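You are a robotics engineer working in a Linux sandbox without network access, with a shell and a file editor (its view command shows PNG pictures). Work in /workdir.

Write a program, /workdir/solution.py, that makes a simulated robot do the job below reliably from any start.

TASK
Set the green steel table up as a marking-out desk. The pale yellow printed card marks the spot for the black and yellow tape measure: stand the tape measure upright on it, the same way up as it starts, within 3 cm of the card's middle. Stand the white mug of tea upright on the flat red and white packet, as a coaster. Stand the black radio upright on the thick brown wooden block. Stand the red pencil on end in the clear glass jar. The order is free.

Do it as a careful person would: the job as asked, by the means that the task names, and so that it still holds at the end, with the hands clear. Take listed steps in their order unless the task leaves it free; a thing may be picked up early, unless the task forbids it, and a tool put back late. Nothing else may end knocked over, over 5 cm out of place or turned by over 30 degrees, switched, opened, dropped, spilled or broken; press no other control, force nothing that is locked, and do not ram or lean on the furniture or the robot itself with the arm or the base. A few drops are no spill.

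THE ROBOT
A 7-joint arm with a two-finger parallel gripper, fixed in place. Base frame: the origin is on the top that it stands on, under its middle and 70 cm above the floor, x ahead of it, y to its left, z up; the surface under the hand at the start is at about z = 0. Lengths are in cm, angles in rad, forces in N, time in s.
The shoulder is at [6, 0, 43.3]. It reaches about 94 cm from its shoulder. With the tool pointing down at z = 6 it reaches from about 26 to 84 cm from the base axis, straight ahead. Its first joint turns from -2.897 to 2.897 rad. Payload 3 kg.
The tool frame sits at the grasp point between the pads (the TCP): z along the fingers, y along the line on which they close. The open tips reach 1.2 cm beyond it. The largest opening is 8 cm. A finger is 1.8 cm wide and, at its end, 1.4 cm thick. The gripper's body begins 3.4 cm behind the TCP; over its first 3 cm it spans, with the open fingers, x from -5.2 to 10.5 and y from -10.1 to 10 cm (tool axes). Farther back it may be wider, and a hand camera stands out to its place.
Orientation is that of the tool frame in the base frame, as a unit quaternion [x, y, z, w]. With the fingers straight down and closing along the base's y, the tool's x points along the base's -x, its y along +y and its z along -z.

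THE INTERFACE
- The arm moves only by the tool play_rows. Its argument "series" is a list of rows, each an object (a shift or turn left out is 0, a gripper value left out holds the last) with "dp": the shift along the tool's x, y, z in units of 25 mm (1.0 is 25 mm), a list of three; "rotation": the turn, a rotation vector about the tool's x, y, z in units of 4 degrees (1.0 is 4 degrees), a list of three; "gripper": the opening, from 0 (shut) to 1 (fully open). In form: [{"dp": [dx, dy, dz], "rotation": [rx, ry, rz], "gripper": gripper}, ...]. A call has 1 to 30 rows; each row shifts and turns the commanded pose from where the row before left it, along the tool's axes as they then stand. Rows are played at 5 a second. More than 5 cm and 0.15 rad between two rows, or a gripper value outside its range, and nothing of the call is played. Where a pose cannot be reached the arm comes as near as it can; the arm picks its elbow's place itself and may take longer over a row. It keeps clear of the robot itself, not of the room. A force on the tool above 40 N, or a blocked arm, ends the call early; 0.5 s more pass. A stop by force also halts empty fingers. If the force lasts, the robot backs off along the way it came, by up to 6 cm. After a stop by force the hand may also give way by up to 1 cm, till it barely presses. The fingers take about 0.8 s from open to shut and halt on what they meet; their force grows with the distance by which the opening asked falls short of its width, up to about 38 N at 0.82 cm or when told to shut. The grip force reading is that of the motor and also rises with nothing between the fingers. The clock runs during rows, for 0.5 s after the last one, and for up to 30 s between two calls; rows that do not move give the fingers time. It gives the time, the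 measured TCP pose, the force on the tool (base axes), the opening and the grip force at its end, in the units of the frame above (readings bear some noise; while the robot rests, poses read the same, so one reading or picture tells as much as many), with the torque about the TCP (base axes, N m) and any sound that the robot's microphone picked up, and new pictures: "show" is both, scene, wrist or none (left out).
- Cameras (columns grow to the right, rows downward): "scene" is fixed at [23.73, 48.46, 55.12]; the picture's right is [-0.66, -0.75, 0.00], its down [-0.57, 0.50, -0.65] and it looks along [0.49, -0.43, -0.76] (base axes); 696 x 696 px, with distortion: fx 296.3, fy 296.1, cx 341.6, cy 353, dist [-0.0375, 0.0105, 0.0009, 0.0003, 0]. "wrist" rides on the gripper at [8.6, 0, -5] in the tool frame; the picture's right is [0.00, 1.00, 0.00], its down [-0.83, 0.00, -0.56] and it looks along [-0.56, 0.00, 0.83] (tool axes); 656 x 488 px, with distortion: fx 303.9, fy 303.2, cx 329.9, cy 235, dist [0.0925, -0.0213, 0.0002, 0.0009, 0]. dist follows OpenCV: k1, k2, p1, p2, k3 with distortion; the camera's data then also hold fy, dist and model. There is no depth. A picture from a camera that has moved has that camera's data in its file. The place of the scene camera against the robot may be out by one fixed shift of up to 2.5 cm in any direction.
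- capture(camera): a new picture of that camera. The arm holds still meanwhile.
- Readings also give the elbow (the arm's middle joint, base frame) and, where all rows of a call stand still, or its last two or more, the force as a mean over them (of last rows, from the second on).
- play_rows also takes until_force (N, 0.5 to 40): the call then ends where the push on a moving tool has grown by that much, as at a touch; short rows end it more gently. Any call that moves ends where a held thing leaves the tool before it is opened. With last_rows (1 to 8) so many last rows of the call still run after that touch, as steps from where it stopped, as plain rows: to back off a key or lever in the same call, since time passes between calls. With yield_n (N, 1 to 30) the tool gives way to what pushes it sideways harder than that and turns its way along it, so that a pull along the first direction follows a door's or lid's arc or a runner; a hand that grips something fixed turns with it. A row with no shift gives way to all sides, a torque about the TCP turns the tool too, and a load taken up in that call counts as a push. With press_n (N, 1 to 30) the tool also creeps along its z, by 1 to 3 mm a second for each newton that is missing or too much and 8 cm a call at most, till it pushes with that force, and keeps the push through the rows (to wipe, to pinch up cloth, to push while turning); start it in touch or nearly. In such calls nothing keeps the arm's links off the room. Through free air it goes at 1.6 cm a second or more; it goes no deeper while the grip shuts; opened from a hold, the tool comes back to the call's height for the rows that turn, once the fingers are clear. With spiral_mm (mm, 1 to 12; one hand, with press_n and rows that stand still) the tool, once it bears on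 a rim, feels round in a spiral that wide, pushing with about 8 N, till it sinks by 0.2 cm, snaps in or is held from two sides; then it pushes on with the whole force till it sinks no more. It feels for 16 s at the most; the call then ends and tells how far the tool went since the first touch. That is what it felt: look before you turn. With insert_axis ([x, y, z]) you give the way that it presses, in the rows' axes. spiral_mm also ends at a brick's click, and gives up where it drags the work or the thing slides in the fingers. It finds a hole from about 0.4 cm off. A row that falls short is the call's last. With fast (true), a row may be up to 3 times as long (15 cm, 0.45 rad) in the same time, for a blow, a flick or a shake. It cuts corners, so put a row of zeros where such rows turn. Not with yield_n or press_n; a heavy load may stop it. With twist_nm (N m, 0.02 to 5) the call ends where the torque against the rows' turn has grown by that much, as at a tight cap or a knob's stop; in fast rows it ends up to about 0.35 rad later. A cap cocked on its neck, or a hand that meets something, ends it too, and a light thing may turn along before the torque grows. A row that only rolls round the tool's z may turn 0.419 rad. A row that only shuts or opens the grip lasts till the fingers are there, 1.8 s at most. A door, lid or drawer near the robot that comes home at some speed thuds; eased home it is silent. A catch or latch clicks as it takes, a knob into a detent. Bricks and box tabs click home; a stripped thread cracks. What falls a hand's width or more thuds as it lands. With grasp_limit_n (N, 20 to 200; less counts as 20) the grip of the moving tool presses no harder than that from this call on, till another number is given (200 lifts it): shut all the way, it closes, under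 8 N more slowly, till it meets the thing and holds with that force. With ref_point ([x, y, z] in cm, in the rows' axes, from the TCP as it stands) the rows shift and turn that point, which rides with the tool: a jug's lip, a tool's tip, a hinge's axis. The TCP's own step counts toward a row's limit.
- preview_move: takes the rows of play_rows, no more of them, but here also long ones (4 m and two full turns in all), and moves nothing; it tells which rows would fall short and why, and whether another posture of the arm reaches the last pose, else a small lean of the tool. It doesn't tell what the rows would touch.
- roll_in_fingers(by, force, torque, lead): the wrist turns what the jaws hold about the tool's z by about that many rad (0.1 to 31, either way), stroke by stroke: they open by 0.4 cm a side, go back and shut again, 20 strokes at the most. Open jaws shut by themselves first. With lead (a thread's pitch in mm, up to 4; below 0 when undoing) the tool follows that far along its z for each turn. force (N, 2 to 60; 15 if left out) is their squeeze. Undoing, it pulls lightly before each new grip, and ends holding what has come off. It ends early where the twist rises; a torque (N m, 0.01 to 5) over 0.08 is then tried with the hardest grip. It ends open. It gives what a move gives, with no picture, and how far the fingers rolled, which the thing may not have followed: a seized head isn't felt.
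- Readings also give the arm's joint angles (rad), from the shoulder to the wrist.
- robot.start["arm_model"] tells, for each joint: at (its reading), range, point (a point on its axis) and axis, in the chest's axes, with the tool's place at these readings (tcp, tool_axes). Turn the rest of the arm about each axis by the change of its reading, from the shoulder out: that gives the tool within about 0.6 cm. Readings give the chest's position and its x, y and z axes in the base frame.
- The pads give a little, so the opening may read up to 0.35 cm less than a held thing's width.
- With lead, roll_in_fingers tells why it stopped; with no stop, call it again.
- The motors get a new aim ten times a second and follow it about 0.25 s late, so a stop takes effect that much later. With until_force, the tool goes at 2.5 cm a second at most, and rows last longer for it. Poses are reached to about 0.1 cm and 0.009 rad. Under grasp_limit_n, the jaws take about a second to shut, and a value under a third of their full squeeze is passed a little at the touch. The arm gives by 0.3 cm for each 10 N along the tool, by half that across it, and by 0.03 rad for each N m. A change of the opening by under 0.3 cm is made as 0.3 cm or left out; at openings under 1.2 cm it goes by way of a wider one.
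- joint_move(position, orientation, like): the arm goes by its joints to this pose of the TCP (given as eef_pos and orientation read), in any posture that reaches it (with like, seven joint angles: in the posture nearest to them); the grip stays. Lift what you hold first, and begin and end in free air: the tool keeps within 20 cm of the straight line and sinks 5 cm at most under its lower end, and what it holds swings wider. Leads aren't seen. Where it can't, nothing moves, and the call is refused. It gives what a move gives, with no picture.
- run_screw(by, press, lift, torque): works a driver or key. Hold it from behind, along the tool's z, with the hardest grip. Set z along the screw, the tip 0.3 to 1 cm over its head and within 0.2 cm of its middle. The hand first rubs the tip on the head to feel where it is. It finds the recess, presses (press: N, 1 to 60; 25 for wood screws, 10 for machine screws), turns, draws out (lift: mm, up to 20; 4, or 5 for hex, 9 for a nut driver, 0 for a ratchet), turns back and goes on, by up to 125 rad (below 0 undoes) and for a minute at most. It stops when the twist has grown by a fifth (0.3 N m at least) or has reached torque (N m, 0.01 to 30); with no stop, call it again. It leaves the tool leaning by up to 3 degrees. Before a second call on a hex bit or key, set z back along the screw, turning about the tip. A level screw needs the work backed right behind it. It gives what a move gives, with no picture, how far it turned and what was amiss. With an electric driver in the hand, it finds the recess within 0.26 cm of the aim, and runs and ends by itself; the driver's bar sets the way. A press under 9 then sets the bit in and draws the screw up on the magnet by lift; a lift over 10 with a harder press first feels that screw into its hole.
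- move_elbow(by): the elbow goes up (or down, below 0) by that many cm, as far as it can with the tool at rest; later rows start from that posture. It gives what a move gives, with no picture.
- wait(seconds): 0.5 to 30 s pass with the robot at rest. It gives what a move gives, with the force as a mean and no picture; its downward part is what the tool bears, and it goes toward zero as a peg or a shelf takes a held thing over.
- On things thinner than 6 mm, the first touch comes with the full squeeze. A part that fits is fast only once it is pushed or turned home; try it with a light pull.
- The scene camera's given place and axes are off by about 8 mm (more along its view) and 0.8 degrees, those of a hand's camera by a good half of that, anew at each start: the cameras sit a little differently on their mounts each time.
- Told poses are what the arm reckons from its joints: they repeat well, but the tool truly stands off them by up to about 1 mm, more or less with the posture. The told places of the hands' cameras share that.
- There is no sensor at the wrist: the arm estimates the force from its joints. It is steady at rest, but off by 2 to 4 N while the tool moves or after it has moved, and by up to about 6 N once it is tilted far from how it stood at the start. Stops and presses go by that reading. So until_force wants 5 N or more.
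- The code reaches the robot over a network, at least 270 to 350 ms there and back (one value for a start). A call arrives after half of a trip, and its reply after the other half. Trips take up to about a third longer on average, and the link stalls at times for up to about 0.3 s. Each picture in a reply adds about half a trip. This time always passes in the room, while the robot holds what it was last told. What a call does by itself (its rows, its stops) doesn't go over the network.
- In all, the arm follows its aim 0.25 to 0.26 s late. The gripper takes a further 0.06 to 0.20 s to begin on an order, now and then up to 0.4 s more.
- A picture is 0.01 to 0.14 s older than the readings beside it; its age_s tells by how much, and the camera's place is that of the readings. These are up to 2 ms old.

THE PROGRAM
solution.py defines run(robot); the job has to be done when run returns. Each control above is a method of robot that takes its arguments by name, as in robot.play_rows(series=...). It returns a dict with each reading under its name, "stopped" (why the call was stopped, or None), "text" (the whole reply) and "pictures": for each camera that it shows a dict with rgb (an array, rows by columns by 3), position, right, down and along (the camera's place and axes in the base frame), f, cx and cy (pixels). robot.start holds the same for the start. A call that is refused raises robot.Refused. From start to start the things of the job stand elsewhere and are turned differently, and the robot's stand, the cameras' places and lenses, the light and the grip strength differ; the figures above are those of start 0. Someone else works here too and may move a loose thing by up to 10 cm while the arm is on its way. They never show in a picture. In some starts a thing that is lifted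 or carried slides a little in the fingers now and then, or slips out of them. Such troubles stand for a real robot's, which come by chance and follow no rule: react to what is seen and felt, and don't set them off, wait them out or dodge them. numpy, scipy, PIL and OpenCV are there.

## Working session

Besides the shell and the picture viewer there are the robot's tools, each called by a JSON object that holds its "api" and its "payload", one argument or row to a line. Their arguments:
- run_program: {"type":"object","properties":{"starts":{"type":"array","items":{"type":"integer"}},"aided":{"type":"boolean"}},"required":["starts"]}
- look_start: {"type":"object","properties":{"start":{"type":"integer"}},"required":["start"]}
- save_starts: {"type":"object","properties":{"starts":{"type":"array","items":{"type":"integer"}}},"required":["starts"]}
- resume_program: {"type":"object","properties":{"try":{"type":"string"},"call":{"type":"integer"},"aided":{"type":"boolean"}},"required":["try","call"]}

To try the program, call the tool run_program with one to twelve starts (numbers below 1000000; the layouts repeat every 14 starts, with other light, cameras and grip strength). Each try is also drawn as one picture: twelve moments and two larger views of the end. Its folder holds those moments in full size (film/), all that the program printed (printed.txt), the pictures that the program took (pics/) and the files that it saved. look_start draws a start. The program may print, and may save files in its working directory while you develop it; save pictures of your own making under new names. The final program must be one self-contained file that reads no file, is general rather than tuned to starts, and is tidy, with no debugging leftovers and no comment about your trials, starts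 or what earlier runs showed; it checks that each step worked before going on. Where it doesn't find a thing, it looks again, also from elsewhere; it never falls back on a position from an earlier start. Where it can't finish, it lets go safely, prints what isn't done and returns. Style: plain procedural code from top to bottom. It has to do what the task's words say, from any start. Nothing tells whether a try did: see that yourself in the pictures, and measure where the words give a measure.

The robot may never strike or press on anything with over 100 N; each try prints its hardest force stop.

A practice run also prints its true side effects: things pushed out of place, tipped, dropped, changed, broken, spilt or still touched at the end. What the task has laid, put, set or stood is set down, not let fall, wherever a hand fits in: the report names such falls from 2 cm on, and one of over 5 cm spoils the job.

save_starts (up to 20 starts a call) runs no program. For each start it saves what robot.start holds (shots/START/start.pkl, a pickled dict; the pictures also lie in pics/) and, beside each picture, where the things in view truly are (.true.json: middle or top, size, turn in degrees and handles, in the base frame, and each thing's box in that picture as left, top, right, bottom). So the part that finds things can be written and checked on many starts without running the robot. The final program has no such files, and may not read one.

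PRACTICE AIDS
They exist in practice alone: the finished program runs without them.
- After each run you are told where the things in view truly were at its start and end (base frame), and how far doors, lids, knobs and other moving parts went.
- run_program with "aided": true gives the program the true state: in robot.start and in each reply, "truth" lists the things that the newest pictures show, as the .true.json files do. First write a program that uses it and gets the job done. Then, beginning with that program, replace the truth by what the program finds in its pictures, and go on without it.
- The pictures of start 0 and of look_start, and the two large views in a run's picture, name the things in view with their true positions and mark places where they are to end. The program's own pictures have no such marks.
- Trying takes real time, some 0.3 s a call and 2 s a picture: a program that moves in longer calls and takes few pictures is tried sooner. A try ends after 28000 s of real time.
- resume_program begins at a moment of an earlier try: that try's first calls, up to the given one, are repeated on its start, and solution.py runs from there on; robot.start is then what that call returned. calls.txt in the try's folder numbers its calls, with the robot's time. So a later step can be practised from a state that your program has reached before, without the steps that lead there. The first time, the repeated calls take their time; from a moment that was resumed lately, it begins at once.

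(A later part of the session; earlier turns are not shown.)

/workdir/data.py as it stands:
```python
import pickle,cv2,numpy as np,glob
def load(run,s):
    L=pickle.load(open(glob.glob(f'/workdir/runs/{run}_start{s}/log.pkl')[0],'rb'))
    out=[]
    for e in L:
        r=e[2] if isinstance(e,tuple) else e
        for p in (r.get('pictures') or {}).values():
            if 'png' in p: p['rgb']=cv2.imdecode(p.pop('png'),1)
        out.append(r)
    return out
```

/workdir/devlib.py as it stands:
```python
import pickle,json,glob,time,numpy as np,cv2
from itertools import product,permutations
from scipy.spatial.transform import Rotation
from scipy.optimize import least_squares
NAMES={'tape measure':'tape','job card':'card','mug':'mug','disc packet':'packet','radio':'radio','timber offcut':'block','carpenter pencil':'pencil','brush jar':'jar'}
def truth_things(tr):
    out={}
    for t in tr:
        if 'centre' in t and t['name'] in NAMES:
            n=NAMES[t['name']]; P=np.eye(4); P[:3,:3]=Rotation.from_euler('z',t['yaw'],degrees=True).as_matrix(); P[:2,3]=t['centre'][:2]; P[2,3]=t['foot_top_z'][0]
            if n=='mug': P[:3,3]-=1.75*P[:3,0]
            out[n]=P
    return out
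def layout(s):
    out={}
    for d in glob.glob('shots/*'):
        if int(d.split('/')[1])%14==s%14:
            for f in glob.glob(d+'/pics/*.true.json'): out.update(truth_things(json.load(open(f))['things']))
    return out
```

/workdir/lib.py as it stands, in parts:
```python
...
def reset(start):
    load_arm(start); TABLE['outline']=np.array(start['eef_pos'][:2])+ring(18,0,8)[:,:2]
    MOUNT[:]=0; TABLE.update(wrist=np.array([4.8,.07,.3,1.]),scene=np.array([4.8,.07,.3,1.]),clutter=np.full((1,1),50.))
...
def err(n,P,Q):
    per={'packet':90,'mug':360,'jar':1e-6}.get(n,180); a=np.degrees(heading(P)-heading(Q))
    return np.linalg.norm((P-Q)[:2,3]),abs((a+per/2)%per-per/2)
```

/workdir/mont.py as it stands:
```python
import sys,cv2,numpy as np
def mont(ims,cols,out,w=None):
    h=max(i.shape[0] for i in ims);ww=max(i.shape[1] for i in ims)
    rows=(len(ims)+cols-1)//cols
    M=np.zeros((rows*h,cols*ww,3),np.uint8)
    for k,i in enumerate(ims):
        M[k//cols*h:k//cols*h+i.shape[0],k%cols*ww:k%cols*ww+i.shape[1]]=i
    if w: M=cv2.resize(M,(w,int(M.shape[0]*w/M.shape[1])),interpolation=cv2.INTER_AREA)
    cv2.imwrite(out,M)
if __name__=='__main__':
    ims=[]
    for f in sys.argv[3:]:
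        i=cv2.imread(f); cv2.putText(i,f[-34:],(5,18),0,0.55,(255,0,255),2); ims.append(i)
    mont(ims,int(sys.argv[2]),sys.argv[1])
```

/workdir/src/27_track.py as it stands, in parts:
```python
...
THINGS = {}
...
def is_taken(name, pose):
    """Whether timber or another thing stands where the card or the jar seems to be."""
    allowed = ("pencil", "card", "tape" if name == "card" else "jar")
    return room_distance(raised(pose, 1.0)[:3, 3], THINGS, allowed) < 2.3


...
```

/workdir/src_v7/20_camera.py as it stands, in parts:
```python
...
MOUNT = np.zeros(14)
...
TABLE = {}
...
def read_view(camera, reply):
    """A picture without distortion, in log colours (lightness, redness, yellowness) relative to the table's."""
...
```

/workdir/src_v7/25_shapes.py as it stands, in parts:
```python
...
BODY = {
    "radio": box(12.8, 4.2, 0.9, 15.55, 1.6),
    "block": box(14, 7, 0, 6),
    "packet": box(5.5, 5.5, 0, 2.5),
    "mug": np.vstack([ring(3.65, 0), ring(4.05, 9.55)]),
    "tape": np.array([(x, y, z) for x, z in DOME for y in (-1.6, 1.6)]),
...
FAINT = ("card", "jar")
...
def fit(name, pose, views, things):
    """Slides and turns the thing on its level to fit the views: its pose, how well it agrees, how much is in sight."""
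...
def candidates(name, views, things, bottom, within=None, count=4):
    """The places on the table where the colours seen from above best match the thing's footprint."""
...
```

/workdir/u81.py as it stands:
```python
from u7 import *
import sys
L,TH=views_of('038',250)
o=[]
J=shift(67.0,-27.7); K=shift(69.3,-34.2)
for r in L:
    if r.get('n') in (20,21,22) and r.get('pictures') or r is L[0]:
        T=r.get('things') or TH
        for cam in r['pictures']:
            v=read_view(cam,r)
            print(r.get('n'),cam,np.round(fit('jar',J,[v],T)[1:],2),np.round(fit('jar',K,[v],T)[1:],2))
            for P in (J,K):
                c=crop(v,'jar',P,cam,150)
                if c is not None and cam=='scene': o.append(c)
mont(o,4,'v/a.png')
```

```bash
cd /workdir; ls runs | tail -15; wc runs/038_start250/dev.txt; cut -c1-220 runs/038_start250/dev.txt | tail -90
```

```text
035_start231
036_start231
037_start231
038_start231
038_start240
038_start241
038_start242
038_start243
038_start245
038_start247
038_start249
038_start250
038_start251
038_start257
038_start259
  436  6566 35704 runs/038_start250/dev.txt
   #204 play_ 13  t868 [52.8, -36.98, 10.47] F [1.1, -0.4, 1.2] gap 2.89 q [-0.8, 0.7, 0.0, 1.9, 0.3, 0.7, 0.8]
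   #205 play_ 1 both t870 [52.83, -37.01, 10.49] F [1.2, -0.2, 1.3] gap 2.89 q [-0.7, 0.7, 0.0, 1.9, 0.3, 0.7, 0.8]
  track pencil sure q0.97 s2.00 (54.2 -31.1 0.0 y-101)
   #206 play_ 8  t873 [53.07, -36.34, 5.79] F [0.2, -0.8, 2.2] gap 2.89 q [-0.7, 0.8, 0.1, 1.8, 0.3, 0.6, 0.8]
   #207 play_ 1 both t874 [53.07, -36.34, 5.81] F [0.2, -0.9, 2.1] gap 2.89 q [-0.7, 0.8, 0.1, 1.8, 0.3, 0.6, 0.8]
  LOCATE jar True (69.7 -35.1 0.0 y0)
  track(side) jar sure q0.60 s1.20 (69.7 -35.1 0.0 y0)
  track pencil sure q0.98 s2.00 (54.2 -31.2 0.0 y-102)
PICK pencil False
JOB pencil try 11 in_place False cpu 633
   #208 play_ 18  t887 [52.55, -38.98, 40.02] F [1.9, -0.1, 0.5] gap 2.89 q [-0.7, 0.3, -0.0, 1.8, 0.2, 1.3, 0.9]
   #209 joint 0  t891 [56.07, -22.17, 40.03] F [0.6, -1.0, 0.8] gap 2.89 q [-0.5, 0.0, 0.2, 2.2, -0.4, 1.0, -1.5]
PLAN pencil->jar c5.2 g[-4.7  0.   1.6] ax[ 0.34 -0.   -0.94] lift11 place(68.8 -36.0 10.6 y-135)
   #211 play_ 13  t895 [55.41, -25.0, 10.5] F [0.8, 0.9, 1.9] gap 2.89 q [-0.4, 0.6, -0.0, 2.1, -0.9, 0.4, -1.0]
   #212 play_ 1 both t896 [55.41, -25.0, 10.53] F [0.7, 0.9, 1.8] gap 2.89 q [-0.4, 0.6, -0.0, 2.1, -0.9, 0.4, -1.0]
  LOCATE jar True (66.9 -27.8 0.0 y0)
  track(side) jar sure q0.21 s1.45 (66.9 -27.8 0.0 y0)
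  track pencil sure q1.00 s1.48 (54.0 -31.2 0.0 y-101)
PICK pencil False
JOB pencil try 12 in_place False cpu 641
   #213 play_ 16  t905 [56.01, -22.12, 40.1] F [1.4, 0.3, 1.2] gap 2.89 q [-0.5, 0.0, 0.2, 2.2, -0.4, 1.0, -1.5]
   #214 joint 0  t909 [44.65, 16.22, 39.96] F [1.2, 0.4, 1.6] gap 2.89 q [0.5, -0.2, 0.0, 2.3, -0.2, 1.3, 0.5]
PLAN radio->block c7.9 g[ 1.5 -0.2 17.8] ax[-0.17 -0.25 -0.95] lift8 place(67.9 11.7 23.8 y139)
   #216 play_ 11  t912 [31.04, 10.49, 26.77] F [0.8, -0.1, 1.4] gap 3.59 q [0.5, -0.4, 0.0, 2.9, -0.2, 0.9, 0.6]
   #217 play_ 1 both t913 [31.04, 10.49, 26.77] F [0.7, -0.1, 1.4] gap 3.59 q [0.5, -0.4, 0.0, 2.9, -0.2, 0.9, 0.6]
  track radio sure q0.89 s1.23 (28.8 9.4 0.0 y3)
   #218 play_ 8  t917 [30.7, 9.83, 21.93] F [0.8, -0.9, 1.6] gap 3.59 q [0.4, -0.2, 0.0, 3.0, -0.3, 0.7, 0.6]
   #219 play_ 1 both t918 [30.7, 9.83, 21.94] F [0.9, -0.9, 1.5] gap 3.59 q [0.4, -0.2, 0.0, 3.0, -0.3, 0.7, 0.6]
  LOCATE jar True (69.1 -33.6 0.0 y0)
  track(side) jar sure q0.53 s1.20 (69.1 -33.6 0.0 y0)
  track radio sure q0.92 s1.11 (28.8 9.4 0.0 y3)
PICK radio False
JOB radio try 7 in_place False cpu 646
   #220 play_ 14  t926 [44.49, 16.73, 40.05] F [-0.4, 0.1, 1.9] gap 3.59 q [0.5, -0.2, 0.0, 2.3, -0.2, 1.3, 0.5]
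   #221 joint 0  t927 [44.67, 16.23, 40.03] F [-0.6, 0.8, 1.9] gap 3.59 q [0.5, -0.2, 0.0, 2.3, -0.2, 1.3, 0.5]
PLAN radio->block c7.9 g[ 1.5 -0.2 17.8] ax[-0.17 -0.25 -0.95] lift8 place(67.9 11.7 23.8 y139)
   #223 play_ 11  t931 [31.07, 10.47, 26.77] F [1.8, 0.3, 1.5] gap 3.59 q [0.4, -0.4, 0.0, 2.9, -0.2, 0.9, 0.6]
   #224 play_ 1 both t932 [31.07, 10.47, 26.77] F [1.8, 0.3, 1.6] gap 3.59 q [0.4, -0.4, 0.0, 2.9, -0.2, 0.9, 0.6]
  LOCATE jar True (66.8 -27.5 0.0 y0)
  track(side) jar sure q0.47 s1.58 (66.8 -27.5 0.0 y0)
  track radio sure q0.87 s1.23 (28.8 9.4 0.0 y3)
PICK radio False
JOB radio try 8 in_place False cpu 651
   #225 play_ 13  t941 [44.22, 17.28, 40.01] F [1.0, 0.4, 1.1] gap 3.59 q [0.5, -0.2, 0.0, 2.3, -0.2, 1.3, 0.5]
   #226 joint 0  t942 [44.64, 16.3, 39.99] F [0.7, 1.5, 1.7] gap 3.59 q [0.5, -0.2, 0.0, 2.3, -0.2, 1.3, 0.5]
PLAN radio->block c7.9 g[ 1.5 -0.2 17.8] ax[-0.17 -0.25 -0.95] lift8 place(67.9 11.7 23.8 y139)
   #228 play_ 11  t945 [31.05, 10.5, 26.79] F [0.8, -0.5, 1.5] gap 3.59 q [0.4, -0.4, 0.0, 2.9, -0.2, 0.9, 0.6]
   #229 play_ 1 both t946 [31.05, 10.5, 26.8] F [0.8, -0.5, 1.7] gap 3.59 q [0.4, -0.4, 0.0, 2.9, -0.2, 0.9, 0.6]
  track radio sure q0.88 s1.23 (28.8 9.4 0.0 y3)
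   #230 play_ 8  t950 [30.62, 9.82, 21.96] F [0.4, 0.9, 1.2] gap 3.59 q [0.4, -0.2, 0.0, 3.0, -0.2, 0.7, 0.6]
   #231 play_ 1 both t951 [30.62, 9.83, 21.97] F [0.4, 0.9, 1.3] gap 3.59 q [0.4, -0.2, 0.0, 3.0, -0.2, 0.7, 0.6]
  LOCATE jar True (69.1 -33.6 0.0 y0)
  track(side) jar sure q0.53 s1.20 (69.1 -33.6 0.0 y0)
  track radio sure q0.91 s1.12 (28.8 9.4 0.0 y3)
PICK radio False
JOB radio try 9 in_place False cpu 657
   #232 play_ 14  t960 [44.49, 16.8, 39.97] F [0.1, 0.4, 1.6] gap 3.59 q [0.5, -0.2, 0.0, 2.3, -0.2, 1.3, 0.5]
   #233 joint 0  t961 [44.68, 16.2, 39.98] F [0.0, 1.2, 2.7] gap 3.59 q [0.5, -0.2, 0.0, 2.3, -0.2, 1.3, 0.5]
PLAN radio->block c7.9 g[ 1.5 -0.2 17.8] ax[-0.17 -0.25 -0.95] lift8 place(67.9 11.7 23.8 y139)
   #235 play_ 11  t964 [31.06, 10.45, 26.75] F [0.8, 0.1, 1.6] gap 3.59 q [0.4, -0.4, 0.0, 2.9, -0.2, 0.9, 0.6]
   #236 play_ 1 both t965 [31.06, 10.45, 26.75] F [0.8, 0.1, 1.6] gap 3.59 q [0.4, -0.4, 0.0, 2.9, -0.2, 0.9, 0.6]
  LOCATE jar True (66.9 -27.6 0.0 y0)
  track(side) jar sure q0.49 s1.58 (66.9 -27.6 0.0 y0)
  track radio sure q0.86 s1.23 (28.8 9.4 0.0 y3)
PICK radio False
JOB radio try 10 in_place False cpu 662
   #237 play_ 13  t974 [44.28, 17.26, 40.08] F [-0.5, -0.3, 1.9] gap 3.59 q [0.5, -0.2, 0.0, 2.3, -0.2, 1.3, 0.5]
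   #238 joint 0  t975 [44.69, 16.3, 40.02] F [-0.3, 0.5, 2.4] gap 3.59 q [0.5, -0.2, 0.0, 2.3, -0.2, 1.3, 0.5]
PLAN radio->block c7.9 g[ 1.5 -0.2 17.8] ax[-0.17 -0.25 -0.95] lift8 place(67.9 11.7 23.8 y139)
   #240 play_ 11  t978 [31.05, 10.49, 26.75] F [1.2, -0.2, 1.4] gap 3.59 q [0.4, -0.4, 0.0, 2.9, -0.2, 0.9, 0.6]
   #241 play_ 1 both t979 [31.06, 10.5, 26.75] F [1.2, -0.2, 1.5] gap 3.59 q [0.4, -0.4, 0.0, 2.9, -0.2, 0.9, 0.6]
  track radio sure q0.87 s1.23 (28.8 9.4 0.0 y3)
   #242 play_ 8  t983 [30.61, 9.79, 21.99] F [0.5, 0.7, 1.8] gap 3.59 q [0.4, -0.2, 0.0, 3.0, -0.2, 0.7, 0.6]
   #243 play_ 1 both t984 [30.61, 9.8, 22.0] F [0.5, 0.7, 1.9] gap 3.59 q [0.4, -0.2, 0.0, 3.0, -0.2, 0.7, 0.6]
  LOCATE jar True (69.1 -33.6 0.0 y0)
  track(side) jar sure q0.54 s1.22 (69.1 -33.6 0.0 y0)
  track radio sure q0.91 s1.12 (28.8 9.4 0.0 y3)
PICK radio False
JOB radio try 11 in_place False cpu 667
   #244 play_ 14  t993 [44.47, 16.73, 40.03] F [2.0, 0.2, 0.9] gap 3.59 q [0.5, -0.2, 0.0, 2.3, -0.2, 1.3, 0.5]
   #245 joint 0  t994 [44.76, 16.24, 40.03] F [2.0, 1.5, 0.6] gap 3.59 q [0.5, -0.2, 0.0, 2.3, -0.2, 1.3, 0.5]
PLAN radio->block c7.9 g[ 1.5 -0.2 17.8] ax[-0.17 -0.25 -0.95] lift8 place(67.9 11.7 23.8 y139)
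   #247 play_ 11  t997 [31.04, 10.49, 26.74] F [-0.5, 0.1, 2.8] gap 3.59 q [0.4, -0.4, 0.0, 2.9, -0.2, 0.9, 0.6]
   #248 play_ 1 both t998 [31.04, 10.49, 26.75] F [-0.5, 0.1, 2.8] gap 3.59 q [0.4, -0.4, 0.0, 2.9, -0.2, 0.9, 0.6]
  LOCATE jar True (66.9 -27.6 0.0 y0)
  track(side) jar sure q0.49 s1.56 (66.9 -27.6 0.0 y0)
  track radio sure q0.89 s1.23 (28.8 9.4 0.0 y3)
PICK radio False
JOB radio try 12 in_place False cpu 672
   #249 play_ 13  t1002 [44.29, 17.32, 40.04] F [1.0, -1.1, 2.5] gap 3.59 q [0.5, -0.2, 0.0, 2.3, -0.2, 1.3, 0.5]
```

```bash
cd /workdir; cat src/20_camera.py; cat src/dev_log.py
```

```text
# ---------------------------------------------------------------------------
# Pictures, and how the cameras truly sit on their mounts
# ---------------------------------------------------------------------------

# The shift and turn of the hand camera, those of the scene camera, and the reading errors of two wrist joints.
MOUNT = np.zeros(14)

# What is known of the table: its colour to each camera with the weight of that estimate, its outline and its clutter.
TABLE = {}
GREEN_PAINT = np.array([4.8, 0.07, 0.3, 1.0])

# The map of the table: its first corner, its number of cells and their size.
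CORNER, CELLS, CELL = np.array([-20.0, -105.0]), (540, 840), 0.25


def mount_effect(camera, pose, reply):
    """The matrix that makes of MOUNT the shift and the turn of this camera, in its own axes."""
    if camera == "scene":
        return np.eye(6, 14, 6)
    _, points, axes = forward(np.array([reply["joint angles"]], float))
    twists = np.array([np.cross(axes[0, 4:6], pose[:3, 3] - points[0, 4]), axes[0, 4:6]]) @ pose[:3, :3]
    return np.hstack([np.eye(6, 12), np.hstack(twists).T])


def camera_pose(view, mount=MOUNT):
    error = view["effect"] @ mount
    return view["pose"] @ shift(*error[:3]) @ turn(*error[3:])


def projection(view):
    return view["lens"] @ np.linalg.inv(camera_pose(view))[:3]


def project(matrix, points):
    """Pixels and depths of points."""
    seen = points @ matrix[:, :3].T + matrix[:, 3]
    return seen[..., :2] / np.maximum(seen[..., 2:], 1.0), seen[..., 2]


def paint(image, matrix, points, value, margin=0):
    """Fills the outline of the convex body round the points."""
    pixels, depth = project(matrix, points)
    if (depth > 1).sum() > 2:
        hull = cv2.convexHull(np.round(pixels[depth > 1] * 8).astype(np.int32))
        cv2.fillConvexPoly(image, hull, value, shift=3)
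        if margin:
            cv2.polylines(image, [hull], True, value, 2 * margin, shift=3)


def robot_bodies(reply, camera):
    """Convex bodies that cover the parts of the robot that the camera may see."""
    tool, gap = tool_pose(reply), reply["finger_gap"]
    finger = [lattice((-0.95, 0.95), (gap / 2, gap / 2 + 1.5), (1.2, -1.5)),
              np.vstack([lattice((-1, 1), (gap / 2, gap / 2 + 1.9), (-1.0,)),
                         lattice((-1.2, 1.2), (gap / 2, gap / 2 + 3.6), (-3.6,))])]
    bodies = [apply(tool, part * (1, side, 1)) for part in finger for side in (1, -1)]
    if camera == "scene":
        joints = np.array([reply["joint angles"]], float)
        middles, radii = arm_balls(joints)
        middles, radii = [*middles[0], ARM["shoulder"], (6, 0, 10)], [*radii, 11, 10]
        ball = np.vstack([ring(np.cos(angle), np.sin(angle), 10) for angle in np.linspace(-1.3, 1.3, 5)])
        balls = [middle + 1.2 * size * ball for middle, size in zip(middles, radii)]
        bodies += [np.vstack(pair) for pair in zip(balls, balls[1:])] + [apply(tool, PALM * (1.15, 1.15, 1))]
    return bodies


def read_view(camera, reply):
    """A picture without distortion, in log colours (lightness, redness, yellowness) relative to the table's."""
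    picture = reply["pictures"][camera]
    lens = np.array([[picture["f"], 0, picture["cx"]], [0, picture.get("fy", picture["f"]), picture["cy"]], [0, 0, 1]])
    pose = shift(*picture["position"])
    pose[:3, :3] = Rotation.from_matrix(np.array([picture["right"], picture["down"], picture["along"]]).T).as_matrix()
    rgb = np.asarray(picture["rgb"], np.float32)
    maps = cv2.initUndistortRectifyMap(lens, np.array(picture.get("dist", np.zeros(5)), float), None, lens,
                                       rgb.shape[1::-1], cv2.CV_32FC1)
    level = np.log(cv2.remap(cv2.GaussianBlur(rgb, (0, 0), 0.6), *maps, cv2.INTER_LINEAR) + 8)
    colour = level @ np.float32([[1 / 3, 1, 0.5], [1 / 3, -1, 0.5], [1 / 3, 0, -1]])
    # What is burnt out to white is lighter than the picture can tell.
    colour[..., 0] += 2.5 * np.maximum(colour[..., 0] - 5.45, 0)
    free = cv2.erode(cv2.remap(np.ones(rgb.shape[:2], np.uint8), *maps, cv2.INTER_NEAREST), np.ones((3, 3)))
    view = dict(camera=camera, lens=lens, pose=pose, effect=mount_effect(camera, pose, reply), tool=tool_pose(reply))
    for body in robot_bodies(reply, camera):
        paint(free, projection(view), body, 0, 4)
    table = np.zeros_like(free)
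    paint(table, projection(view), table_points(), 1)
    samples = colour[::4, ::4][(free & table)[::4, ::4] > 0]
    return dict(view, free=free, colour=colour - table_colour(camera, samples, pose[2, 3]).astype(np.float32))


def table_colour(camera, samples, height):
    """The table's colour in a picture: its hue is a mean over all pictures, its lightness follows the exposure."""
    known = TABLE[camera]
    colour, hue_spread = known[:3], 0.05 if known[3] > 1 else 0.09
    for _ in range(8):
        weight = np.exp(-0.5 * (((samples - colour) / (0.2, hue_spread, hue_spread)) ** 2).sum(1))
        colour = (weight @ samples + 10 * known[:3]) / (weight.sum() + 10)
    area = weight.sum() * (height / 80) ** 2
    TABLE[camera] = np.append(np.average([known[:3], colour], 0, (known[3], area)), known[3] + area)
    return np.append(colour[0], TABLE[camera][1:3])


def table_points():
    """Points all over the table top, as far as it is known."""
    corners = TABLE["outline"]
    edge = np.vstack([np.linspace(a, b, 12) for a, b in zip(corners, np.roll(corners, 1, 0))])
    middle = corners.mean(0)
    return np.pad(np.vstack([middle + share * (edge - middle) for share in (1, 0.7, 0.4)]), ((0, 0), (0, 1)))


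def table_cells(margin):
    """The table top on the map at half its resolution, widened by the margin."""
    cells = np.zeros((CELLS[0] // 2, CELLS[1] // 2), np.uint8)
    corners = ((TABLE["outline"] - CORNER)[:, ::-1] / (2 * CELL)).astype(np.int32)
    cv2.fillConvexPoly(cells, corners, 1)
    cv2.polylines(cells, [corners], True, int(margin > 0), int(abs(margin) / CELL))
    return cells


def outline_table(views):
    """Outlines the table: the largest patch of its paint, and those nearby that the hand camera saw more than once."""
    sharp = np.array([sharpness(view, 4) > 1 for view in views])
    hits = sharp * [from_above(view, bare_table(view).astype(np.float32), step=4) for view in views]
    seen = sharp * [from_above(view, view["free"].astype(np.float32), step=4) for view in views]
    twice = sum(hit for hit, view in zip(hits, views) if view["camera"] == "wrist") > 1.5
    painted, certain = (cv2.morphologyEx(cells.astype(np.uint8), cv2.MORPH_OPEN, np.ones((5, 5))) for cells in
                        (hits.sum(0) > 0.5 * seen.sum(0) + 0.2, twice & (hits.sum(0) > 0.75 * seen.sum(0))))
    if painted.any():
        parts = cv2.connectedComponents(painted)[1]
        largest = (parts == 1 + np.bincount(parts.ravel())[1:].argmax()).astype(np.uint8)
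        cells = np.argwhere(largest | certain & cv2.dilate(largest, np.ones((41, 41))))
        TABLE["outline"] = cv2.convexHull(cell_places(4 * cells).astype(np.float32))[:, 0].astype(float)


def cell_places(cells):
    return CORNER + CELL * np.asarray(cells, float)


def from_above(view, image, height=0.0, step=1):
    """The image as it falls on the level plane at the given height, in the map's cells (rows x, columns y)."""
    cell = CELL * step
    plane = np.array([[0, cell, CORNER[0]], [cell, 0, CORNER[1]], [0, 0, height], [0, 0, 1]])
    matrix, size = projection(view) @ plane, (CELLS[1] // step, CELLS[0] // step)
    flat = cv2.warpPerspective(image, matrix, size, flags=cv2.INTER_LINEAR | cv2.WARP_INVERSE_MAP)
    flat[matrix[2, 0] * np.arange(size[0]) + matrix[2, 1] * np.arange(size[1])[:, None] + matrix[2, 2] < 2] = 0
    return flat


def sharpness(view, step=1):
    """For each cell of the map, about how many pixels the view spends on a centimetre there."""
    eye = camera_pose(view)[:3, 3]
    x, y = (CORNER[k] + CELL * step * np.arange(CELLS[k] // step, dtype=np.float32) - eye[k] for k in (0, 1))
    return (view["lens"][0, 0] * eye[2] / (x[:, None] ** 2 + y ** 2 + eye[2] ** 2)).astype(np.float32)


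def bare_table(view):
    """Where the picture shows the table's paint."""
    alike = ((view["colour"] / np.float32([0.16, 0.07, 0.055])) ** 2).sum(2) < 7
    return cv2.medianBlur((alike & (view["free"] > 0)).astype(np.uint8), 5)


def blotches(view):
    """The fine pattern of the table's paint from above, and where it is seen."""
    seen = from_above(view, cv2.erode(bare_table(view), np.ones((5, 5))).astype(np.float32)) > 0.99
    seen = (seen & (sharpness(view) > 1.7)).astype(np.float32)
    flat = from_above(view, view["colour"] @ np.float32([0.5, 1, 0])) * seen
    fine, coarse = (cv2.GaussianBlur(flat, (0, 0), size) / (cv2.GaussianBlur(seen, (0, 0), size) + 1e-3)
                    for size in (1, 6))
    return (fine - coarse) * seen, seen


def match_blotches(first, second, search, half=14):
    """Pairs of places at which two views show the same patch of the table."""
    both = cv2.blur(first[1] * second[1], (2 * half + 1, 2 * half + 1), borderType=cv2.BORDER_CONSTANT)
    wide, pairs = half + search, []
    for i, j in np.argwhere(both[wide:-wide:half, wide:-wide:half] > 0.97) * half + wide:
        alike = cv2.matchTemplate(second[0][i - wide:i + wide + 1, j - wide:j + wide + 1],
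                                  first[0][i - half:i + half + 1, j - half:j + half + 1], cv2.TM_CCOEFF_NORMED)
        a, b = np.unravel_index(alike.argmax(), alike.shape)
        if alike[a, b] > 0.72 and 0 < a < 2 * search and 0 < b < 2 * search:
            finer = [(low - high) / (2 * (low + high - 2 * top) - 1e-9)
                     for low, top, high in (alike[a - 1:a + 2, b], alike[a, b - 1:b + 2])]
            pairs.append([(i, j), (i + a - search + finer[0], j + b - search + finer[1])])
    return cell_places(np.reshape(pairs, (-1, 2, 2)))


def calibrate(views):
    """Corrects the cameras' mounts so that all views agree on the blotches of the table's paint."""
    for search in (18, 8):
        flats, poses, links = [blotches(view) for view in views], [camera_pose(view) for view in views], []
        for i, j in combinations(range(len(views)), 2):
            if "wrist" in (views[i]["camera"], views[j]["camera"]):
                places = np.pad(match_blotches(flats[i], flats[j], search), ((0, 0), (0, 0), (0, 1)))
                links.append([(k, apply(np.linalg.inv(poses[k]), places[:, side])) for side, k in enumerate((i, j))])

        def mismatch(mount):
            eyes = [camera_pose(view, mount) for view in views]
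            errors = [mount * np.repeat([0.1, 5, 0.03, 2, 30], (3, 3, 3, 3, 2))]
            for link in links:
                rays = [(eyes[k][:3, 3], directions @ eyes[k][:3, :3].T) for k, directions in link]
                first, second = (eye[:2] - ray[:, :2] * eye[2] / ray[:, 2:] for eye, ray in rays)
                errors.append((first - second).ravel())
            return np.concatenate(errors)

        MOUNT[:] = least_squares(mismatch, MOUNT, loss="cauchy", f_scale=search / 60,
                                 x_scale=np.repeat([1, 0.02, 1, 0.02], (3, 3, 3, 5))).x
import pickle as _pk, time as _time, builtins as _b, traceback as _tb
_out=open('dev.txt','w')
def dprint(*a):
    _b.print(*a,file=_out,flush=True)
class _Log:
    def __init__(s, robot):
        s.r=robot; s.Refused=robot.Refused; s.start=robot.start; s.log=[('start',{},dict(robot.start))]; s.n=0
    def __getattr__(s,name):
        def call(**kw):
            s.n+=1
            try: r=getattr(s.r,name)(**kw)
            except s.Refused as e:
                dprint('   #%d'%s.n,name,'REFUSED',str(e)[:200]); raise
            c=dict(r)
            if c.get('pictures'): c['pictures']={k:dict({a:b for a,b in p.items() if a!='rgb'},png=cv2.imencode('.png',p['rgb'])[1]) for k,p in c['pictures'].items()}
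            c['things']=dict(THINGS); c['n']=s.n
            s.log.append((name,kw,c))
            if 'eef_pos' in r:
                extra=[l for l in r['text'].split('\n') if l.split(':')[0] not in('t','eef_pos','orientation','contact_force','torque','finger_gap','grip_force','joint angles','elbow','chest position','chest axes','mean force',"joints allow a turn about the tool's z of")]
                dprint('   #%d'%s.n,name[:5],len(kw.get('series',[])),kw.get('show',''),'t%.0f'%r['t'],r['eef_pos'],'F',r['contact_force'],'gap',r['finger_gap'],'q',np.round(r['joint angles'],1).tolist(),*( [r['stopped'].split('; the comm')[0]] if r['stopped'] else []),*[e[:160] for e in extra if not r['stopped'] or r['stopped'] not in e])
            elif name=='preview_move' and 'every row' not in r['text']: dprint('   #%d'%s.n,name,r['text'][:300])
            return r
        return call
def _p(P): return '(%.1f %.1f %.1f y%.0f)'%(*P[:3,3],np.degrees(heading(P)))
def _trace(fname,fmt):
    f=globals()[fname]
    def g(*a,**k):
        r=f(*a,**k); t=fmt(r,*a,**k)
        if t: dprint(t)
        return r
    globals()[fname]=g
_track=track
def track(name,views,closely=True):
    old=THINGS.get(name); was=name in SURE
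    f=fit(name,old,views,THINGS)[1:] if old is not None and not is_standing(name) else (0,0)
    _track(name,views,closely)
    if name in THINGS and (closely or was and name not in SURE or old is not THINGS[name]): dprint('  track%s %s %s q%.2f s%.2f %s'%('' if closely else '(side)',name,'sure' if name in SURE else 'UNSURE',*f,_p(THINGS[name])))
_trace('locate',lambda r,name,*a: '  LOCATE %s %s %s'%(name,r,_p(THINGS[name]) if r else '') if r or len(a)<2 else None)
_trace('choose_plan',lambda p,*a: 'PLAN '+('NONE of %d'%len(a[1]) if p is None else '%s->%s c%.1f g%s ax%s lift%.0f place%s'%(p['name'],p['target'],p['cost'],p['grasp'][:3,3].round(1),p['grasp'][:3,2].round(2),p['lift'],_p(p['place']))))
_trace('pick_up',lambda r,robot,p,s: 'PICK %s %s'%(p['name'],r))
_trace('carry',lambda r,robot,p,t: 'CARRY %s->%s %s dz %.2f'%(p['name'],p['target'],r,NOW['tool'][2,3]-p['place'][2,3]))
_trace('has_slid',lambda r,*a: 'SLID' if r else None)
_trace('plan_anew',lambda p,*a: 'ANEW '+('none' if not p else '%s len%.0f'%(p['target'],p['length'])))
_trace('still_held',lambda r,robot,p: None if r else 'LOST '+p['name'])
_trace('calibrate',lambda r,v: 'MOUNT %d %s'%(len(v),(MOUNT*np.repeat([1,57.3,1,57.3,1000],(3,3,3,3,2))).round(2).tolist()))
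_trace('do_job',lambda r,robot,name,tries: 'JOB %s try %d in_place %s cpu %.0f'%(name,tries,in_place(name),_time.process_time()))
_run=run
def run(robot):
    L=_Log(robot)
    try: _run(L)
    except Exception: dprint(_tb.format_exc()); raise
    finally: _pk.dump(L.log,open('log.pkl','wb')); _pk.dump((MOUNT,TABLE,THINGS),open('state.pkl','wb'))
```

```bash
cd /workdir; grep -v '^   #' runs/038_start250/dev.txt | cut -c1-130 | head -130
```

```text
MOUNT 10 [-0.09, 0.02, -0.19, 0.15, 0.05, 0.32, -0.79, -0.43, 0.56, -0.76, -0.12, -0.15, 1.89, 1.75]
  LOCATE radio True (28.8 9.2 0.0 y3)
  LOCATE block True (66.8 12.8 0.0 y142)
  LOCATE packet True (44.5 -45.2 0.0 y41)
  LOCATE mug True (42.9 -61.9 0.0 y-39)
  LOCATE tape True (21.9 -62.5 0.0 y178)
  LOCATE card True (25.3 -38.0 0.0 y64)
  LOCATE pencil True (46.1 -15.6 0.0 y177)
  LOCATE jar True (66.9 -27.6 0.0 y0)
PLAN pencil->jar c3.3 g[4.5 0.  1.4] ax[-0.09  0.   -1.  ] lift11 place(66.9 -26.5 10.4 y-90)
  LOCATE jar True (69.1 -33.6 0.0 y0)
  track(side) jar sure q0.30 s1.00 (69.1 -33.6 0.0 y0)
  track pencil sure q1.00 s2.00 (46.2 -15.6 0.0 y177)
PICK pencil False
JOB pencil try 1 in_place False cpu 73
PLAN pencil->jar c3.3 g[4.4 0.  1.4] ax[-0.  0. -1.] lift11 place(68.9 -32.7 10.3 y-95)
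  track pencil sure q1.00 s1.92 (46.1 -15.6 0.0 y177)
  track pencil sure q1.00 s1.31 (46.1 -15.6 0.0 y177)
  track pencil sure q0.96 s1.19 (46.2 -15.6 0.0 y177)
PICK pencil True
  track jar UNSURE q0.14 s0.67 (69.1 -33.6 0.0 y0)
CARRY pencil->jar False dz 0.87
ANEW None len10
  LOCATE jar True (66.9 -27.8 0.0 y0)
  track(side) jar sure q0.17 s1.58 (66.9 -27.8 0.0 y0)
CARRY pencil->None False dz 6.18
ANEW None len7
  LOCATE jar True (69.3 -34.2 0.0 y0)
  track(side) jar sure q0.30 s1.00 (69.3 -34.2 0.0 y0)
CARRY pencil->None True dz 0.04
  LOCATE jar True (67.0 -27.7 0.0 y0)
  track(side) jar sure q0.35 s2.00 (67.0 -27.7 0.0 y0)
  track pencil sure q1.00 s2.00 (54.0 -31.1 0.0 y-102)
JOB pencil try 2 in_place False cpu 134
PLAN pencil->jar c4.8 g[4.4 0.  1.4] ax[-0.  0. -1.] lift11 place(66.8 -26.7 10.3 y-95)
  track pencil sure q1.00 s2.00 (54.0 -31.1 0.0 y-102)
  track pencil sure q1.00 s1.95 (54.0 -31.1 0.0 y-102)
  LOCATE jar True (69.3 -34.4 0.0 y0)
  track(side) jar sure q0.30 s1.00 (69.3 -34.4 0.0 y0)
  track pencil sure q0.97 s1.45 (54.0 -31.1 0.0 y-102)
PICK pencil False
JOB pencil try 3 in_place False cpu 184
PLAN pencil->jar c4.6 g[4.4 0.  1.4] ax[-0.  0. -1.] lift11 place(69.3 -33.4 10.3 y-110)
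  LOCATE jar True (67.0 -27.8 0.0 y0)
  track(side) jar sure q0.27 s2.00 (67.0 -27.8 0.0 y0)
  track pencil sure q1.00 s2.00 (54.0 -31.1 0.0 y-102)
PICK pencil False
JOB pencil try 4 in_place False cpu 238
PLAN pencil->jar c4.8 g[4.4 0.  1.4] ax[-0.  0. -1.] lift11 place(66.7 -26.8 10.3 y-95)
  track pencil sure q1.00 s2.00 (54.0 -31.1 0.0 y-102)
  track pencil sure q1.00 s1.95 (54.0 -31.1 0.0 y-102)
  LOCATE jar True (69.4 -34.4 0.0 y0)
  track(side) jar sure q0.30 s1.00 (69.4 -34.4 0.0 y0)
  track pencil sure q0.97 s1.45 (54.0 -31.1 0.0 y-102)
PICK pencil False
JOB pencil try 5 in_place False cpu 290
PLAN pencil->jar c4.6 g[4.4 0.  1.4] ax[-0.  0. -1.] lift11 place(69.4 -33.4 10.3 y-110)
  LOCATE jar True (66.9 -27.8 0.0 y0)
  track(side) jar sure q0.27 s2.00 (66.9 -27.8 0.0 y0)
  track pencil sure q1.00 s2.00 (54.0 -31.2 0.0 y-102)
PICK pencil False
JOB pencil try 6 in_place False cpu 345
PLAN mug->packet c2.0 g[-3.2 -1.9  7.2] ax[ 0. -0. -1.] lift5 place(40.8 -45.9 9.7 y101)
  LOCATE jar True (69.2 -34.0 0.0 y0)
  track(side) jar sure q0.30 s1.00 (69.2 -34.0 0.0 y0)
  track mug sure q0.89 s1.88 (42.9 -61.9 0.0 y-39)
PICK mug False
JOB mug try 1 in_place False cpu 393
PLAN mug->packet c2.0 g[-3.2 -1.9  7.2] ax[ 0. -0. -1.] lift5 place(40.8 -45.9 9.7 y101)
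  track mug sure q0.89 s1.88 (42.9 -61.9 0.0 y-39)
  track mug sure q0.97 s1.39 (42.9 -62.0 0.0 y-39)
  track mug sure q0.96 s0.88 (43.0 -62.0 0.0 y-39)
PICK mug True
  track packet sure q0.95 s1.09 (44.6 -45.3 0.0 y42)
  track packet sure q0.99 s1.38 (44.6 -45.4 0.0 y41)
  track packet sure q0.99 s1.30 (44.6 -45.4 0.0 y40)
CARRY mug->packet True dz 0.18
  track mug sure q0.63 s2.00 (44.4 -45.4 2.5 y-16)
JOB mug try 2 in_place True cpu 447
PLAN radio->block c7.9 g[ 1.5 -0.2 17.8] ax[-0.17 -0.25 -0.95] lift8 place(67.9 11.7 23.8 y139)
  LOCATE jar True (66.8 -27.5 0.0 y0)
  track(side) jar sure q0.50 s1.58 (66.8 -27.5 0.0 y0)
  track radio sure q0.87 s1.23 (28.8 9.4 0.0 y3)
PICK radio False
JOB radio try 1 in_place False cpu 468
PLAN radio->block c7.9 g[ 1.5 -0.2 17.8] ax[-0.17 -0.25 -0.95] lift8 place(67.9 11.7 23.8 y139)
  track radio sure q0.88 s1.23 (28.8 9.4 0.0 y3)
  LOCATE jar True (69.1 -33.6 0.0 y0)
  track(side) jar sure q0.54 s1.22 (69.1 -33.6 0.0 y0)
  track radio sure q0.89 s1.12 (28.8 9.4 0.0 y3)
PICK radio False
JOB radio try 2 in_place False cpu 488
PLAN radio->block c7.9 g[ 1.5 -0.2 17.8] ax[-0.17 -0.25 -0.95] lift8 place(67.9 11.7 23.8 y139)
  LOCATE jar True (66.8 -27.5 0.0 y0)
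  track(side) jar sure q0.47 s1.56 (66.8 -27.5 0.0 y0)
  track radio sure q0.87 s1.23 (28.8 9.4 0.0 y3)
PICK radio False
JOB radio try 3 in_place False cpu 509
PLAN radio->block c7.9 g[ 1.5 -0.2 17.8] ax[-0.17 -0.25 -0.95] lift8 place(67.9 11.7 23.8 y139)
  track radio sure q0.89 s1.23 (28.8 9.4 0.0 y3)
  LOCATE jar True (69.1 -33.6 0.0 y0)
  track(side) jar sure q0.52 s1.19 (69.1 -33.6 0.0 y0)
  track radio sure q0.87 s1.12 (28.8 9.4 0.0 y3)
PICK radio False
JOB radio try 4 in_place False cpu 529
PLAN radio->block c7.9 g[ 1.5 -0.2 17.8] ax[-0.17 -0.25 -0.95] lift8 place(67.9 11.7 23.8 y139)
  LOCATE jar True (66.8 -27.6 0.0 y0)
  track(side) jar sure q0.48 s1.58 (66.8 -27.6 0.0 y0)
  track radio sure q0.88 s1.23 (28.8 9.4 0.0 y3)
PICK radio False
JOB radio try 5 in_place False cpu 552
PLAN radio->block c7.9 g[ 1.5 -0.2 17.8] ax[-0.17 -0.25 -0.95] lift8 place(67.9 11.7 23.8 y139)
  track radio sure q0.88 s1.23 (28.8 9.4 0.0 y3)
  LOCATE jar True (69.1 -33.6 0.0 y0)
  track(side) jar sure q0.53 s1.20 (69.1 -33.6 0.0 y0)
  track radio sure q0.93 s1.12 (28.8 9.4 0.0 y3)
PICK radio False
JOB radio try 6 in_place False cpu 571
PLAN tape->card c0.5 g[ 0.  -0.   4.5] ax[-0.  0. -1.] lift2 place(25.3 -38.0 4.6 y-176)
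  track(side) mug UNSURE q0.56 s1.22 (44.4 -45.4 2.5 y-16)
  track tape sure q0.93 s1.97 (21.8 -62.6 0.0 y179)
  track tape sure q0.94 s1.70 (21.9 -62.6 0.0 y180)
  track tape sure q0.94 s1.17 (21.9 -62.6 0.0 y179)
PICK tape True
  track card sure q1.28 s1.75 (25.3 -38.0 0.0 y64)
  track card sure q0.96 s1.28 (25.3 -38.0 0.0 y64)
  track card sure q1.01 s1.06 (25.2 -38.0 0.0 y64)
CARRY tape->card True dz -0.02
  track tape sure q0.92 s2.00 (25.2 -38.0 0.1 y-174)
  track card sure q1.01 s1.16 (25.3 -38.0 0.0 y64)
```

```bash
cd /workdir; cat lib.py; cat rep.py; cat u75.py; cat u25.py; OMP_NUM_THREADS=1 python u81.py
```

```text
# loads the parts into one namespace (dev)
import time,pickle,os,sys,glob,json
from data import load
from devlib import truth_things,layout,NAMES
from mont import mont
for _f in sorted(glob.glob('/workdir/src/[0-8]*.py')): exec(compile(open(_f).read(),_f,'exec'))
def reset(start):
    load_arm(start); TABLE['outline']=np.array(start['eef_pos'][:2])+ring(18,0,8)[:,:2]
    MOUNT[:]=0; TABLE.update(wrist=np.array([4.8,.07,.3,1.]),scene=np.array([4.8,.07,.3,1.]),clutter=np.full((1,1),50.))
def show(view,table=(4.8,.0,.25)):
    c=view['colour']+np.float32(table)
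    M=np.linalg.inv(np.float32([[1 / 3, 1, 0.5], [1 / 3, -1, 0.5], [1 / 3, 0, -1]]))
    return np.ascontiguousarray(np.clip(np.exp(c@M)-8,0,255).astype(np.uint8)[...,::-1])
RUNS=(1,2,3,5,6,7,8,9,10,11,12,13)

def survey_views(L):
    R=[r for r in L if r.get('pictures')]; V=[]
    for k,r in enumerate(R[:5]):
        for cam in ('wrist','scene') if k in (0,1,4) else ('wrist',):
            V.append(read_view(cam,r)); outline_table(V)
    return R,V
np.set_printoptions(suppress=True,linewidth=220,precision=2)
def dataset(s):
    D=pickle.load(open(f'/workdir/ds/{s}.pkl','rb')); MOUNT[:12]=D[0]['mount']; TABLE['outline']=D[-1]['outline']
    for d in D: d['view']['colour']=d['view']['colour'].astype(np.float32)
    return D
def draw(view,T,im=None,col=(255,0,255),k=1):
    im=show(view) if im is None else im
    P=projection(view)
    if k!=1: im=cv2.resize(im,None,fx=k,fy=k,interpolation=cv2.INTER_CUBIC)
    for n,pose in T.items():
        for pts in [BODY[n]]+([PARTS[n]] if n in PARTS else []):
            px,d=project(P,apply(pose,pts))
            if (d>1).all(): cv2.polylines(im,[cv2.convexHull(np.round(((px+.5)*k-.5)*8).astype(np.int32))],True,col,1,cv2.LINE_AA,3)
    return im
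def err(n,P,Q):
    per={'packet':90,'mug':360,'jar':1e-6}.get(n,180); a=np.degrees(heading(P)-heading(Q))
    return np.linalg.norm((P-Q)[:2,3]),abs((a+per/2)%per-per/2)
# compact report of dev.txt for a run
import sys,glob,re
for f in sorted(glob.glob(f'/workdir/runs/{sys.argv[1]}_start*/dev.txt'),key=lambda f:int(re.search(r'start(\d+)',f)[1])):
    if len(sys.argv)>2 and re.search(r'start(\d+)',f)[1] not in sys.argv[2:]: continue
    out=[]; surveyed=False
    for l in open(f):
        l=l.rstrip()
        if l.startswith('PLAN'): surveyed=True
        if l.startswith('   #'):
            if 'REFUSED' in l or 'preview' in l or ('stopped' in l and 'changed by as much' not in l) or 'short' in l: out.append('['+re.sub(r' q \[.*?\]','',l.strip())[:190]+']')
        elif l.startswith('PLAN'): out.append(' '.join(l.split()[1:3]) if 'NONE' not in l else l)
        elif l.startswith('JOB'): out.append('OK' if 'True' in l else 'FAIL'); out.append('|')
        elif l.startswith('PICK'): out+=['nopick'] if 'False' in l else []
        elif l.startswith('CARRY'): out.append(('dz' if 'True' in l else 'NOCARRY dz')+l.split()[-1])
        elif l.startswith('  track'):
            if 'UNSURE' in l or 'side' in l: out.append('{'+l.strip()+'}')
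        elif l.startswith('  LOCATE'):
            if 'False' in l: out.append('{'+l.strip()+'}')
        elif not l.startswith('MOUNT'): out.append(l)
    print(re.search(r'start(\d+)',f)[1],':',' '.join(out))
from u7 import *
import sys
run,s,name=sys.argv[1],int(sys.argv[2]),sys.argv[3]
L,TH=views_of(run,s)
o=[]
for r in L:
    if r.get('n') in map(int,sys.argv[4:]):
        T=r['things']
        for cam in r['pictures']:
            v=read_view(cam,r); P=T[name]
            print(r['n'],cam,np.round(fit(name,P,[v],T)[1:],2))
            im=show(v).copy()
            free=unhidden(v,name,T,P[2,3])
            im=(im*(0.5+0.5*free[...,None])).astype(np.uint8)
            px,_=project(projection(v),apply(P,BODY[name]))
            lk=cv2.cvtColor(((likeness(v,name)+1)*127).astype(np.uint8),cv2.COLOR_GRAY2BGR)
            cv2.polylines(lk,[cv2.convexHull(px.astype(np.int32))],True,(255,0,255))
            if cam=='scene':
                c=px.mean(0).astype(int); c=np.clip(c,(82,61),(696-82,696-61)); im=cv2.resize(im[c[1]-61:c[1]+61,c[0]-82:c[0]+82],(656,488)); lk=cv2.resize(lk[c[1]-61:c[1]+61,c[0]-82:c[0]+82],(656,488))
            o+= [cv2.resize(im,None,fx=.7,fy=.7),cv2.resize(lk,None,fx=.7,fy=.7)]
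mont(o,2,'v/a.png')
from lib import *
def sviews(run,s):
    L=load(run,s); reset(L[0]); V=[]
    for c in('wrist','scene'): V.append(read_view(c,L[0])); outline_table(V)
    for r in L[1:]:
        if r.get('things'): break
        for c in r.get('pictures') or (): V.append(read_view(c,r)); outline_table(V)
    return L,V
def errs(V,s):
    T=layout(s%14); e=[]
    for n in T:
        P,q,si=fit(n,T[n],V,T)
        if si>.5: e.append((P-T[n])[:2,3])
    d=np.linalg.norm(e,axis=1); return 'med %.2f max %.2f'%(np.median(d),d.max())
def mt(): return (MOUNT*np.repeat([1,57.3,1,57.3,1000],(3,3,3,3,2))).round(2)
if __name__=='__main__':
  L,V=sviews('012',116); print(len(V))
  print(errs(V,116))
  for k in range(3):
    F=[blotches(v) for v in V]
    for i,j in combinations(range(len(V)),2):
        m=match_blotches(F[i],F[j],18 if k==0 else 8)
        if len(m): d=m[:,1]-m[:,0]; print('   ',i,j,V[i]['camera'][0],V[j]['camera'][0],len(m),np.median(d,0),d.std(0))
    calibrate(V); print(mt(),errs(V,116))
  mont([show(v) for v in V],4,'v/a.png')
None scene [0.3 1. ] [0.87 1.  ]
None wrist [1.3 1. ] [0. 1.]
22 scene [0.3 1. ] [0.89 1.  ]
22 wrist [0. 0.] [0. 0.]
```

```bash
cd /workdir; cp -r src src_v8; cat > u82.py <<'E'
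# scene-only: true score against the best look-alike nearby, for all things
from lib import *
import re
runs=[re.search(r'(\d+)_start(\d+)',f).groups() for p in ('01[1-49]','02?','03[1-48]') for f in sorted(glob.glob('runs/%s_start*/dev.txt'%p))]
runs=list({s:(r,s) for r,s in runs}.values())
R=[]
for run,s in runs[int(sys.argv[1])::2]:
    s=int(s); L=load(run,s); reset(L[0]); M,T0,_=pickle.load(open(f'runs/{run}_start{s}/state.pkl','rb'))
    MOUNT[:]=np.r_[M['wrist'],M['scene'],0,0] if isinstance(M,dict) else M; TABLE.update(T0)
    T=next((r['things'] for r in L if len(r.get('things') or ())==8),None)
    if not T: continue
    THINGS.clear(); THINGS.update(T)
    V=[read_view('scene',L[0])]
    for n in sys.argv[2:] or BODY:
        P,q,si=fit(n,T[n],V,T)
        if si<.6: continue
        fits=[fit(n,p,V,T) for p in candidates(n,V,T,0.0,18.0) if not (n in FAINT and is_taken(n,p))]
        wrong=[(round(float(f[1]),2),round(float(np.linalg.norm((f[0]-T[n])[:2,3])),1)) for f in fits if err(n,f[0],T[n])[0]>1.2 and f[2]>.55]
        R.append((run,s,n,round(float(q),2),round(si,2),round(float(np.linalg.norm((P-T[n])[:2,3])),1),max(wrong,default=(0,0))))
pickle.dump(R,open('v/t%s.pkl'%sys.argv[1],'wb'))
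E
cat > u83.py <<'E'
from lib import *
R=pickle.load(open('v/t0.pkl','rb'))+pickle.load(open('v/t1.pkl','rb'))
for n in BODY:
    r=[x for x in R if x[2]==n]
    if not r: continue
    print(n,len(r),'true pct',np.percentile([x[3] for x in r],(0,5,25,50)),'off>1',[(x[1],x[3],x[5]) for x in r if x[5]>1])
    print('    low',[(x[1],x[3]) for x in sorted(r,key=lambda x:x[3])[:10]])
    print('    false',[(x[1],x[3],x[6]) for x in sorted(r,key=lambda x:-x[6][0])[:8]])
E
export OMP_NUM_THREADS=1; time (python u82.py 0 & python u82.py 1; wait); python u83.py
```

```text
radio 121 true pct [0.63 0.7  0.77 0.85] off>1 []
    low [(217, 0.63), (161, 0.64), (133, 0.66), (169, 0.66), (152, 0.68), (140, 0.69), (165, 0.7), (197, 0.7), (236, 0.7), (125, 0.7)]
    false [(239, 0.99, (0.8, 1.2)), (115, 0.88, (0.75, 1.6)), (231, 0.77, (0.72, 1.5)), (199, 0.8, (0.71, 2.0)), (125, 0.7, (0.71, 1.2)), (205, 0.85, (0.69, 1.3)), (194, 1.0, (0.67, 1.3)), (259, 0.84, (0.66, 2.5))]
block 122 true pct [0.98 1.   1.   1.  ] off>1 []
    low [(0, 0.98), (203, 0.98), (217, 0.98), (161, 0.98), (196, 0.98), (229, 0.99), (104, 1.0), (107, 1.0), (114, 1.0), (116, 1.0)]
    false [(13, 1.0, (0.67, 1.4)), (217, 0.98, (0.66, 2.5)), (128, 1.0, (0.65, 4.2)), (204, 1.0, (0.65, 2.6)), (154, 1.0, (0.64, 6.3)), (188, 1.0, (0.64, 2.1)), (173, 1.0, (0.63, 3.3)), (105, 1.0, (0.63, 3.2))]
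packet 126 true pct [0.72 0.92 0.96 0.98] off>1 []
    low [(229, 0.72), (199, 0.9), (115, 0.9), (151, 0.91), (171, 0.91), (166, 0.91), (104, 0.92), (247, 0.92), (163, 0.93), (169, 0.93)]
    false [(186, 0.98, (0.89, 1.5)), (144, 0.99, (0.81, 1.7)), (218, 1.0, (0.75, 1.7)), (229, 0.72, (0.62, 2.3)), (225, 0.95, (0.6, 1.3)), (224, 0.96, (0.59, 1.4)), (123, 0.98, (0.56, 2.1)), (165, 0.99, (0.53, 1.6))]
mug 130 true pct [0.42 0.82 0.88 0.92] off>1 []
    low [(126, 0.42), (250, 0.66), (107, 0.78), (133, 0.78), (135, 0.78), (233, 0.8), (235, 0.82), (119, 0.83), (149, 0.83), (156, 0.83)]
    false [(186, 1.0, (1.0, 1.3)), (144, 0.95, (0.98, 1.5)), (154, 1.0, (0.66, 1.5)), (199, 1.0, (0.65, 1.7)), (224, 0.95, (0.64, 1.6)), (202, 0.98, (0.61, 1.6)), (145, 0.9, (0.6, 1.2)), (216, 0.94, (0.6, 1.6))]
tape 124 true pct [0.68 0.75 0.82 0.86] off>1 []
    low [(247, 0.68), (158, 0.69), (177, 0.72), (156, 0.73), (200, 0.73), (118, 0.74), (154, 0.75), (181, 0.75), (183, 0.75), (225, 0.75)]
    false [(144, 0.85, (0.62, 1.5)), (228, 0.82, (0.61, 1.3)), (202, 0.88, (0.59, 2.0)), (161, 0.75, (0.58, 1.6)), (203, 0.76, (0.57, 1.5)), (156, 0.73, (0.55, 2.1)), (123, 0.95, (0.55, 2.1)), (146, 0.83, (0.53, 2.3))]
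card 132 true pct [1.25 1.27 1.3  1.3 ] off>1 []
    low [(242, 1.25), (228, 1.26), (144, 1.26), (186, 1.26), (163, 1.27), (177, 1.27), (179, 1.27), (219, 1.27), (236, 1.28), (107, 1.29)]
    false [(242, 1.25, (1.16, 1.3)), (186, 1.26, (0.95, 1.5)), (131, 1.3, (0.91, 2.8)), (171, 1.3, (0.87, 2.6)), (219, 1.27, (0.84, 3.6)), (163, 1.27, (0.83, 3.7)), (228, 1.26, (0.83, 1.9)), (117, 1.3, (0.8, 4.3))]
pencil 133 true pct [0.73 0.93 1.   1.  ] off>1 []
    low [(126, 0.73), (215, 0.8), (242, 0.84), (238, 0.88), (144, 0.9), (229, 0.9), (187, 0.93), (131, 0.93), (182, 0.93), (168, 0.94)]
    false [(171, 1.0, (0.94, 3.8)), (178, 1.0, (0.92, 4.5)), (192, 1.0, (0.92, 2.8)), (122, 1.0, (0.91, 2.9)), (224, 1.0, (0.91, 2.7)), (112, 1.0, (0.9, 2.5)), (10, 1.0, (0.9, 2.8)), (108, 1.0, (0.9, 2.1))]
jar 132 true pct [0.3  0.81 1.   1.12] off>1 []
    low [(250, 0.3), (155, 0.49), (243, 0.61), (173, 0.63), (159, 0.64), (118, 0.69), (201, 0.78), (196, 0.84), (238, 0.85), (140, 0.87)]
    false [(117, 1.22, (1.22, 1.6)), (225, 1.01, (0.89, 2.7)), (169, 0.93, (0.86, 1.3)), (259, 1.24, (0.85, 1.6)), (250, 0.3, (0.83, 6.6)), (228, 0.94, (0.81, 7.2)), (239, 0.92, (0.81, 3.0)), (237, 0.94, (0.8, 1.5))]
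real	1m48.014s
user	3m22.211s
sys	0m3.412s
```

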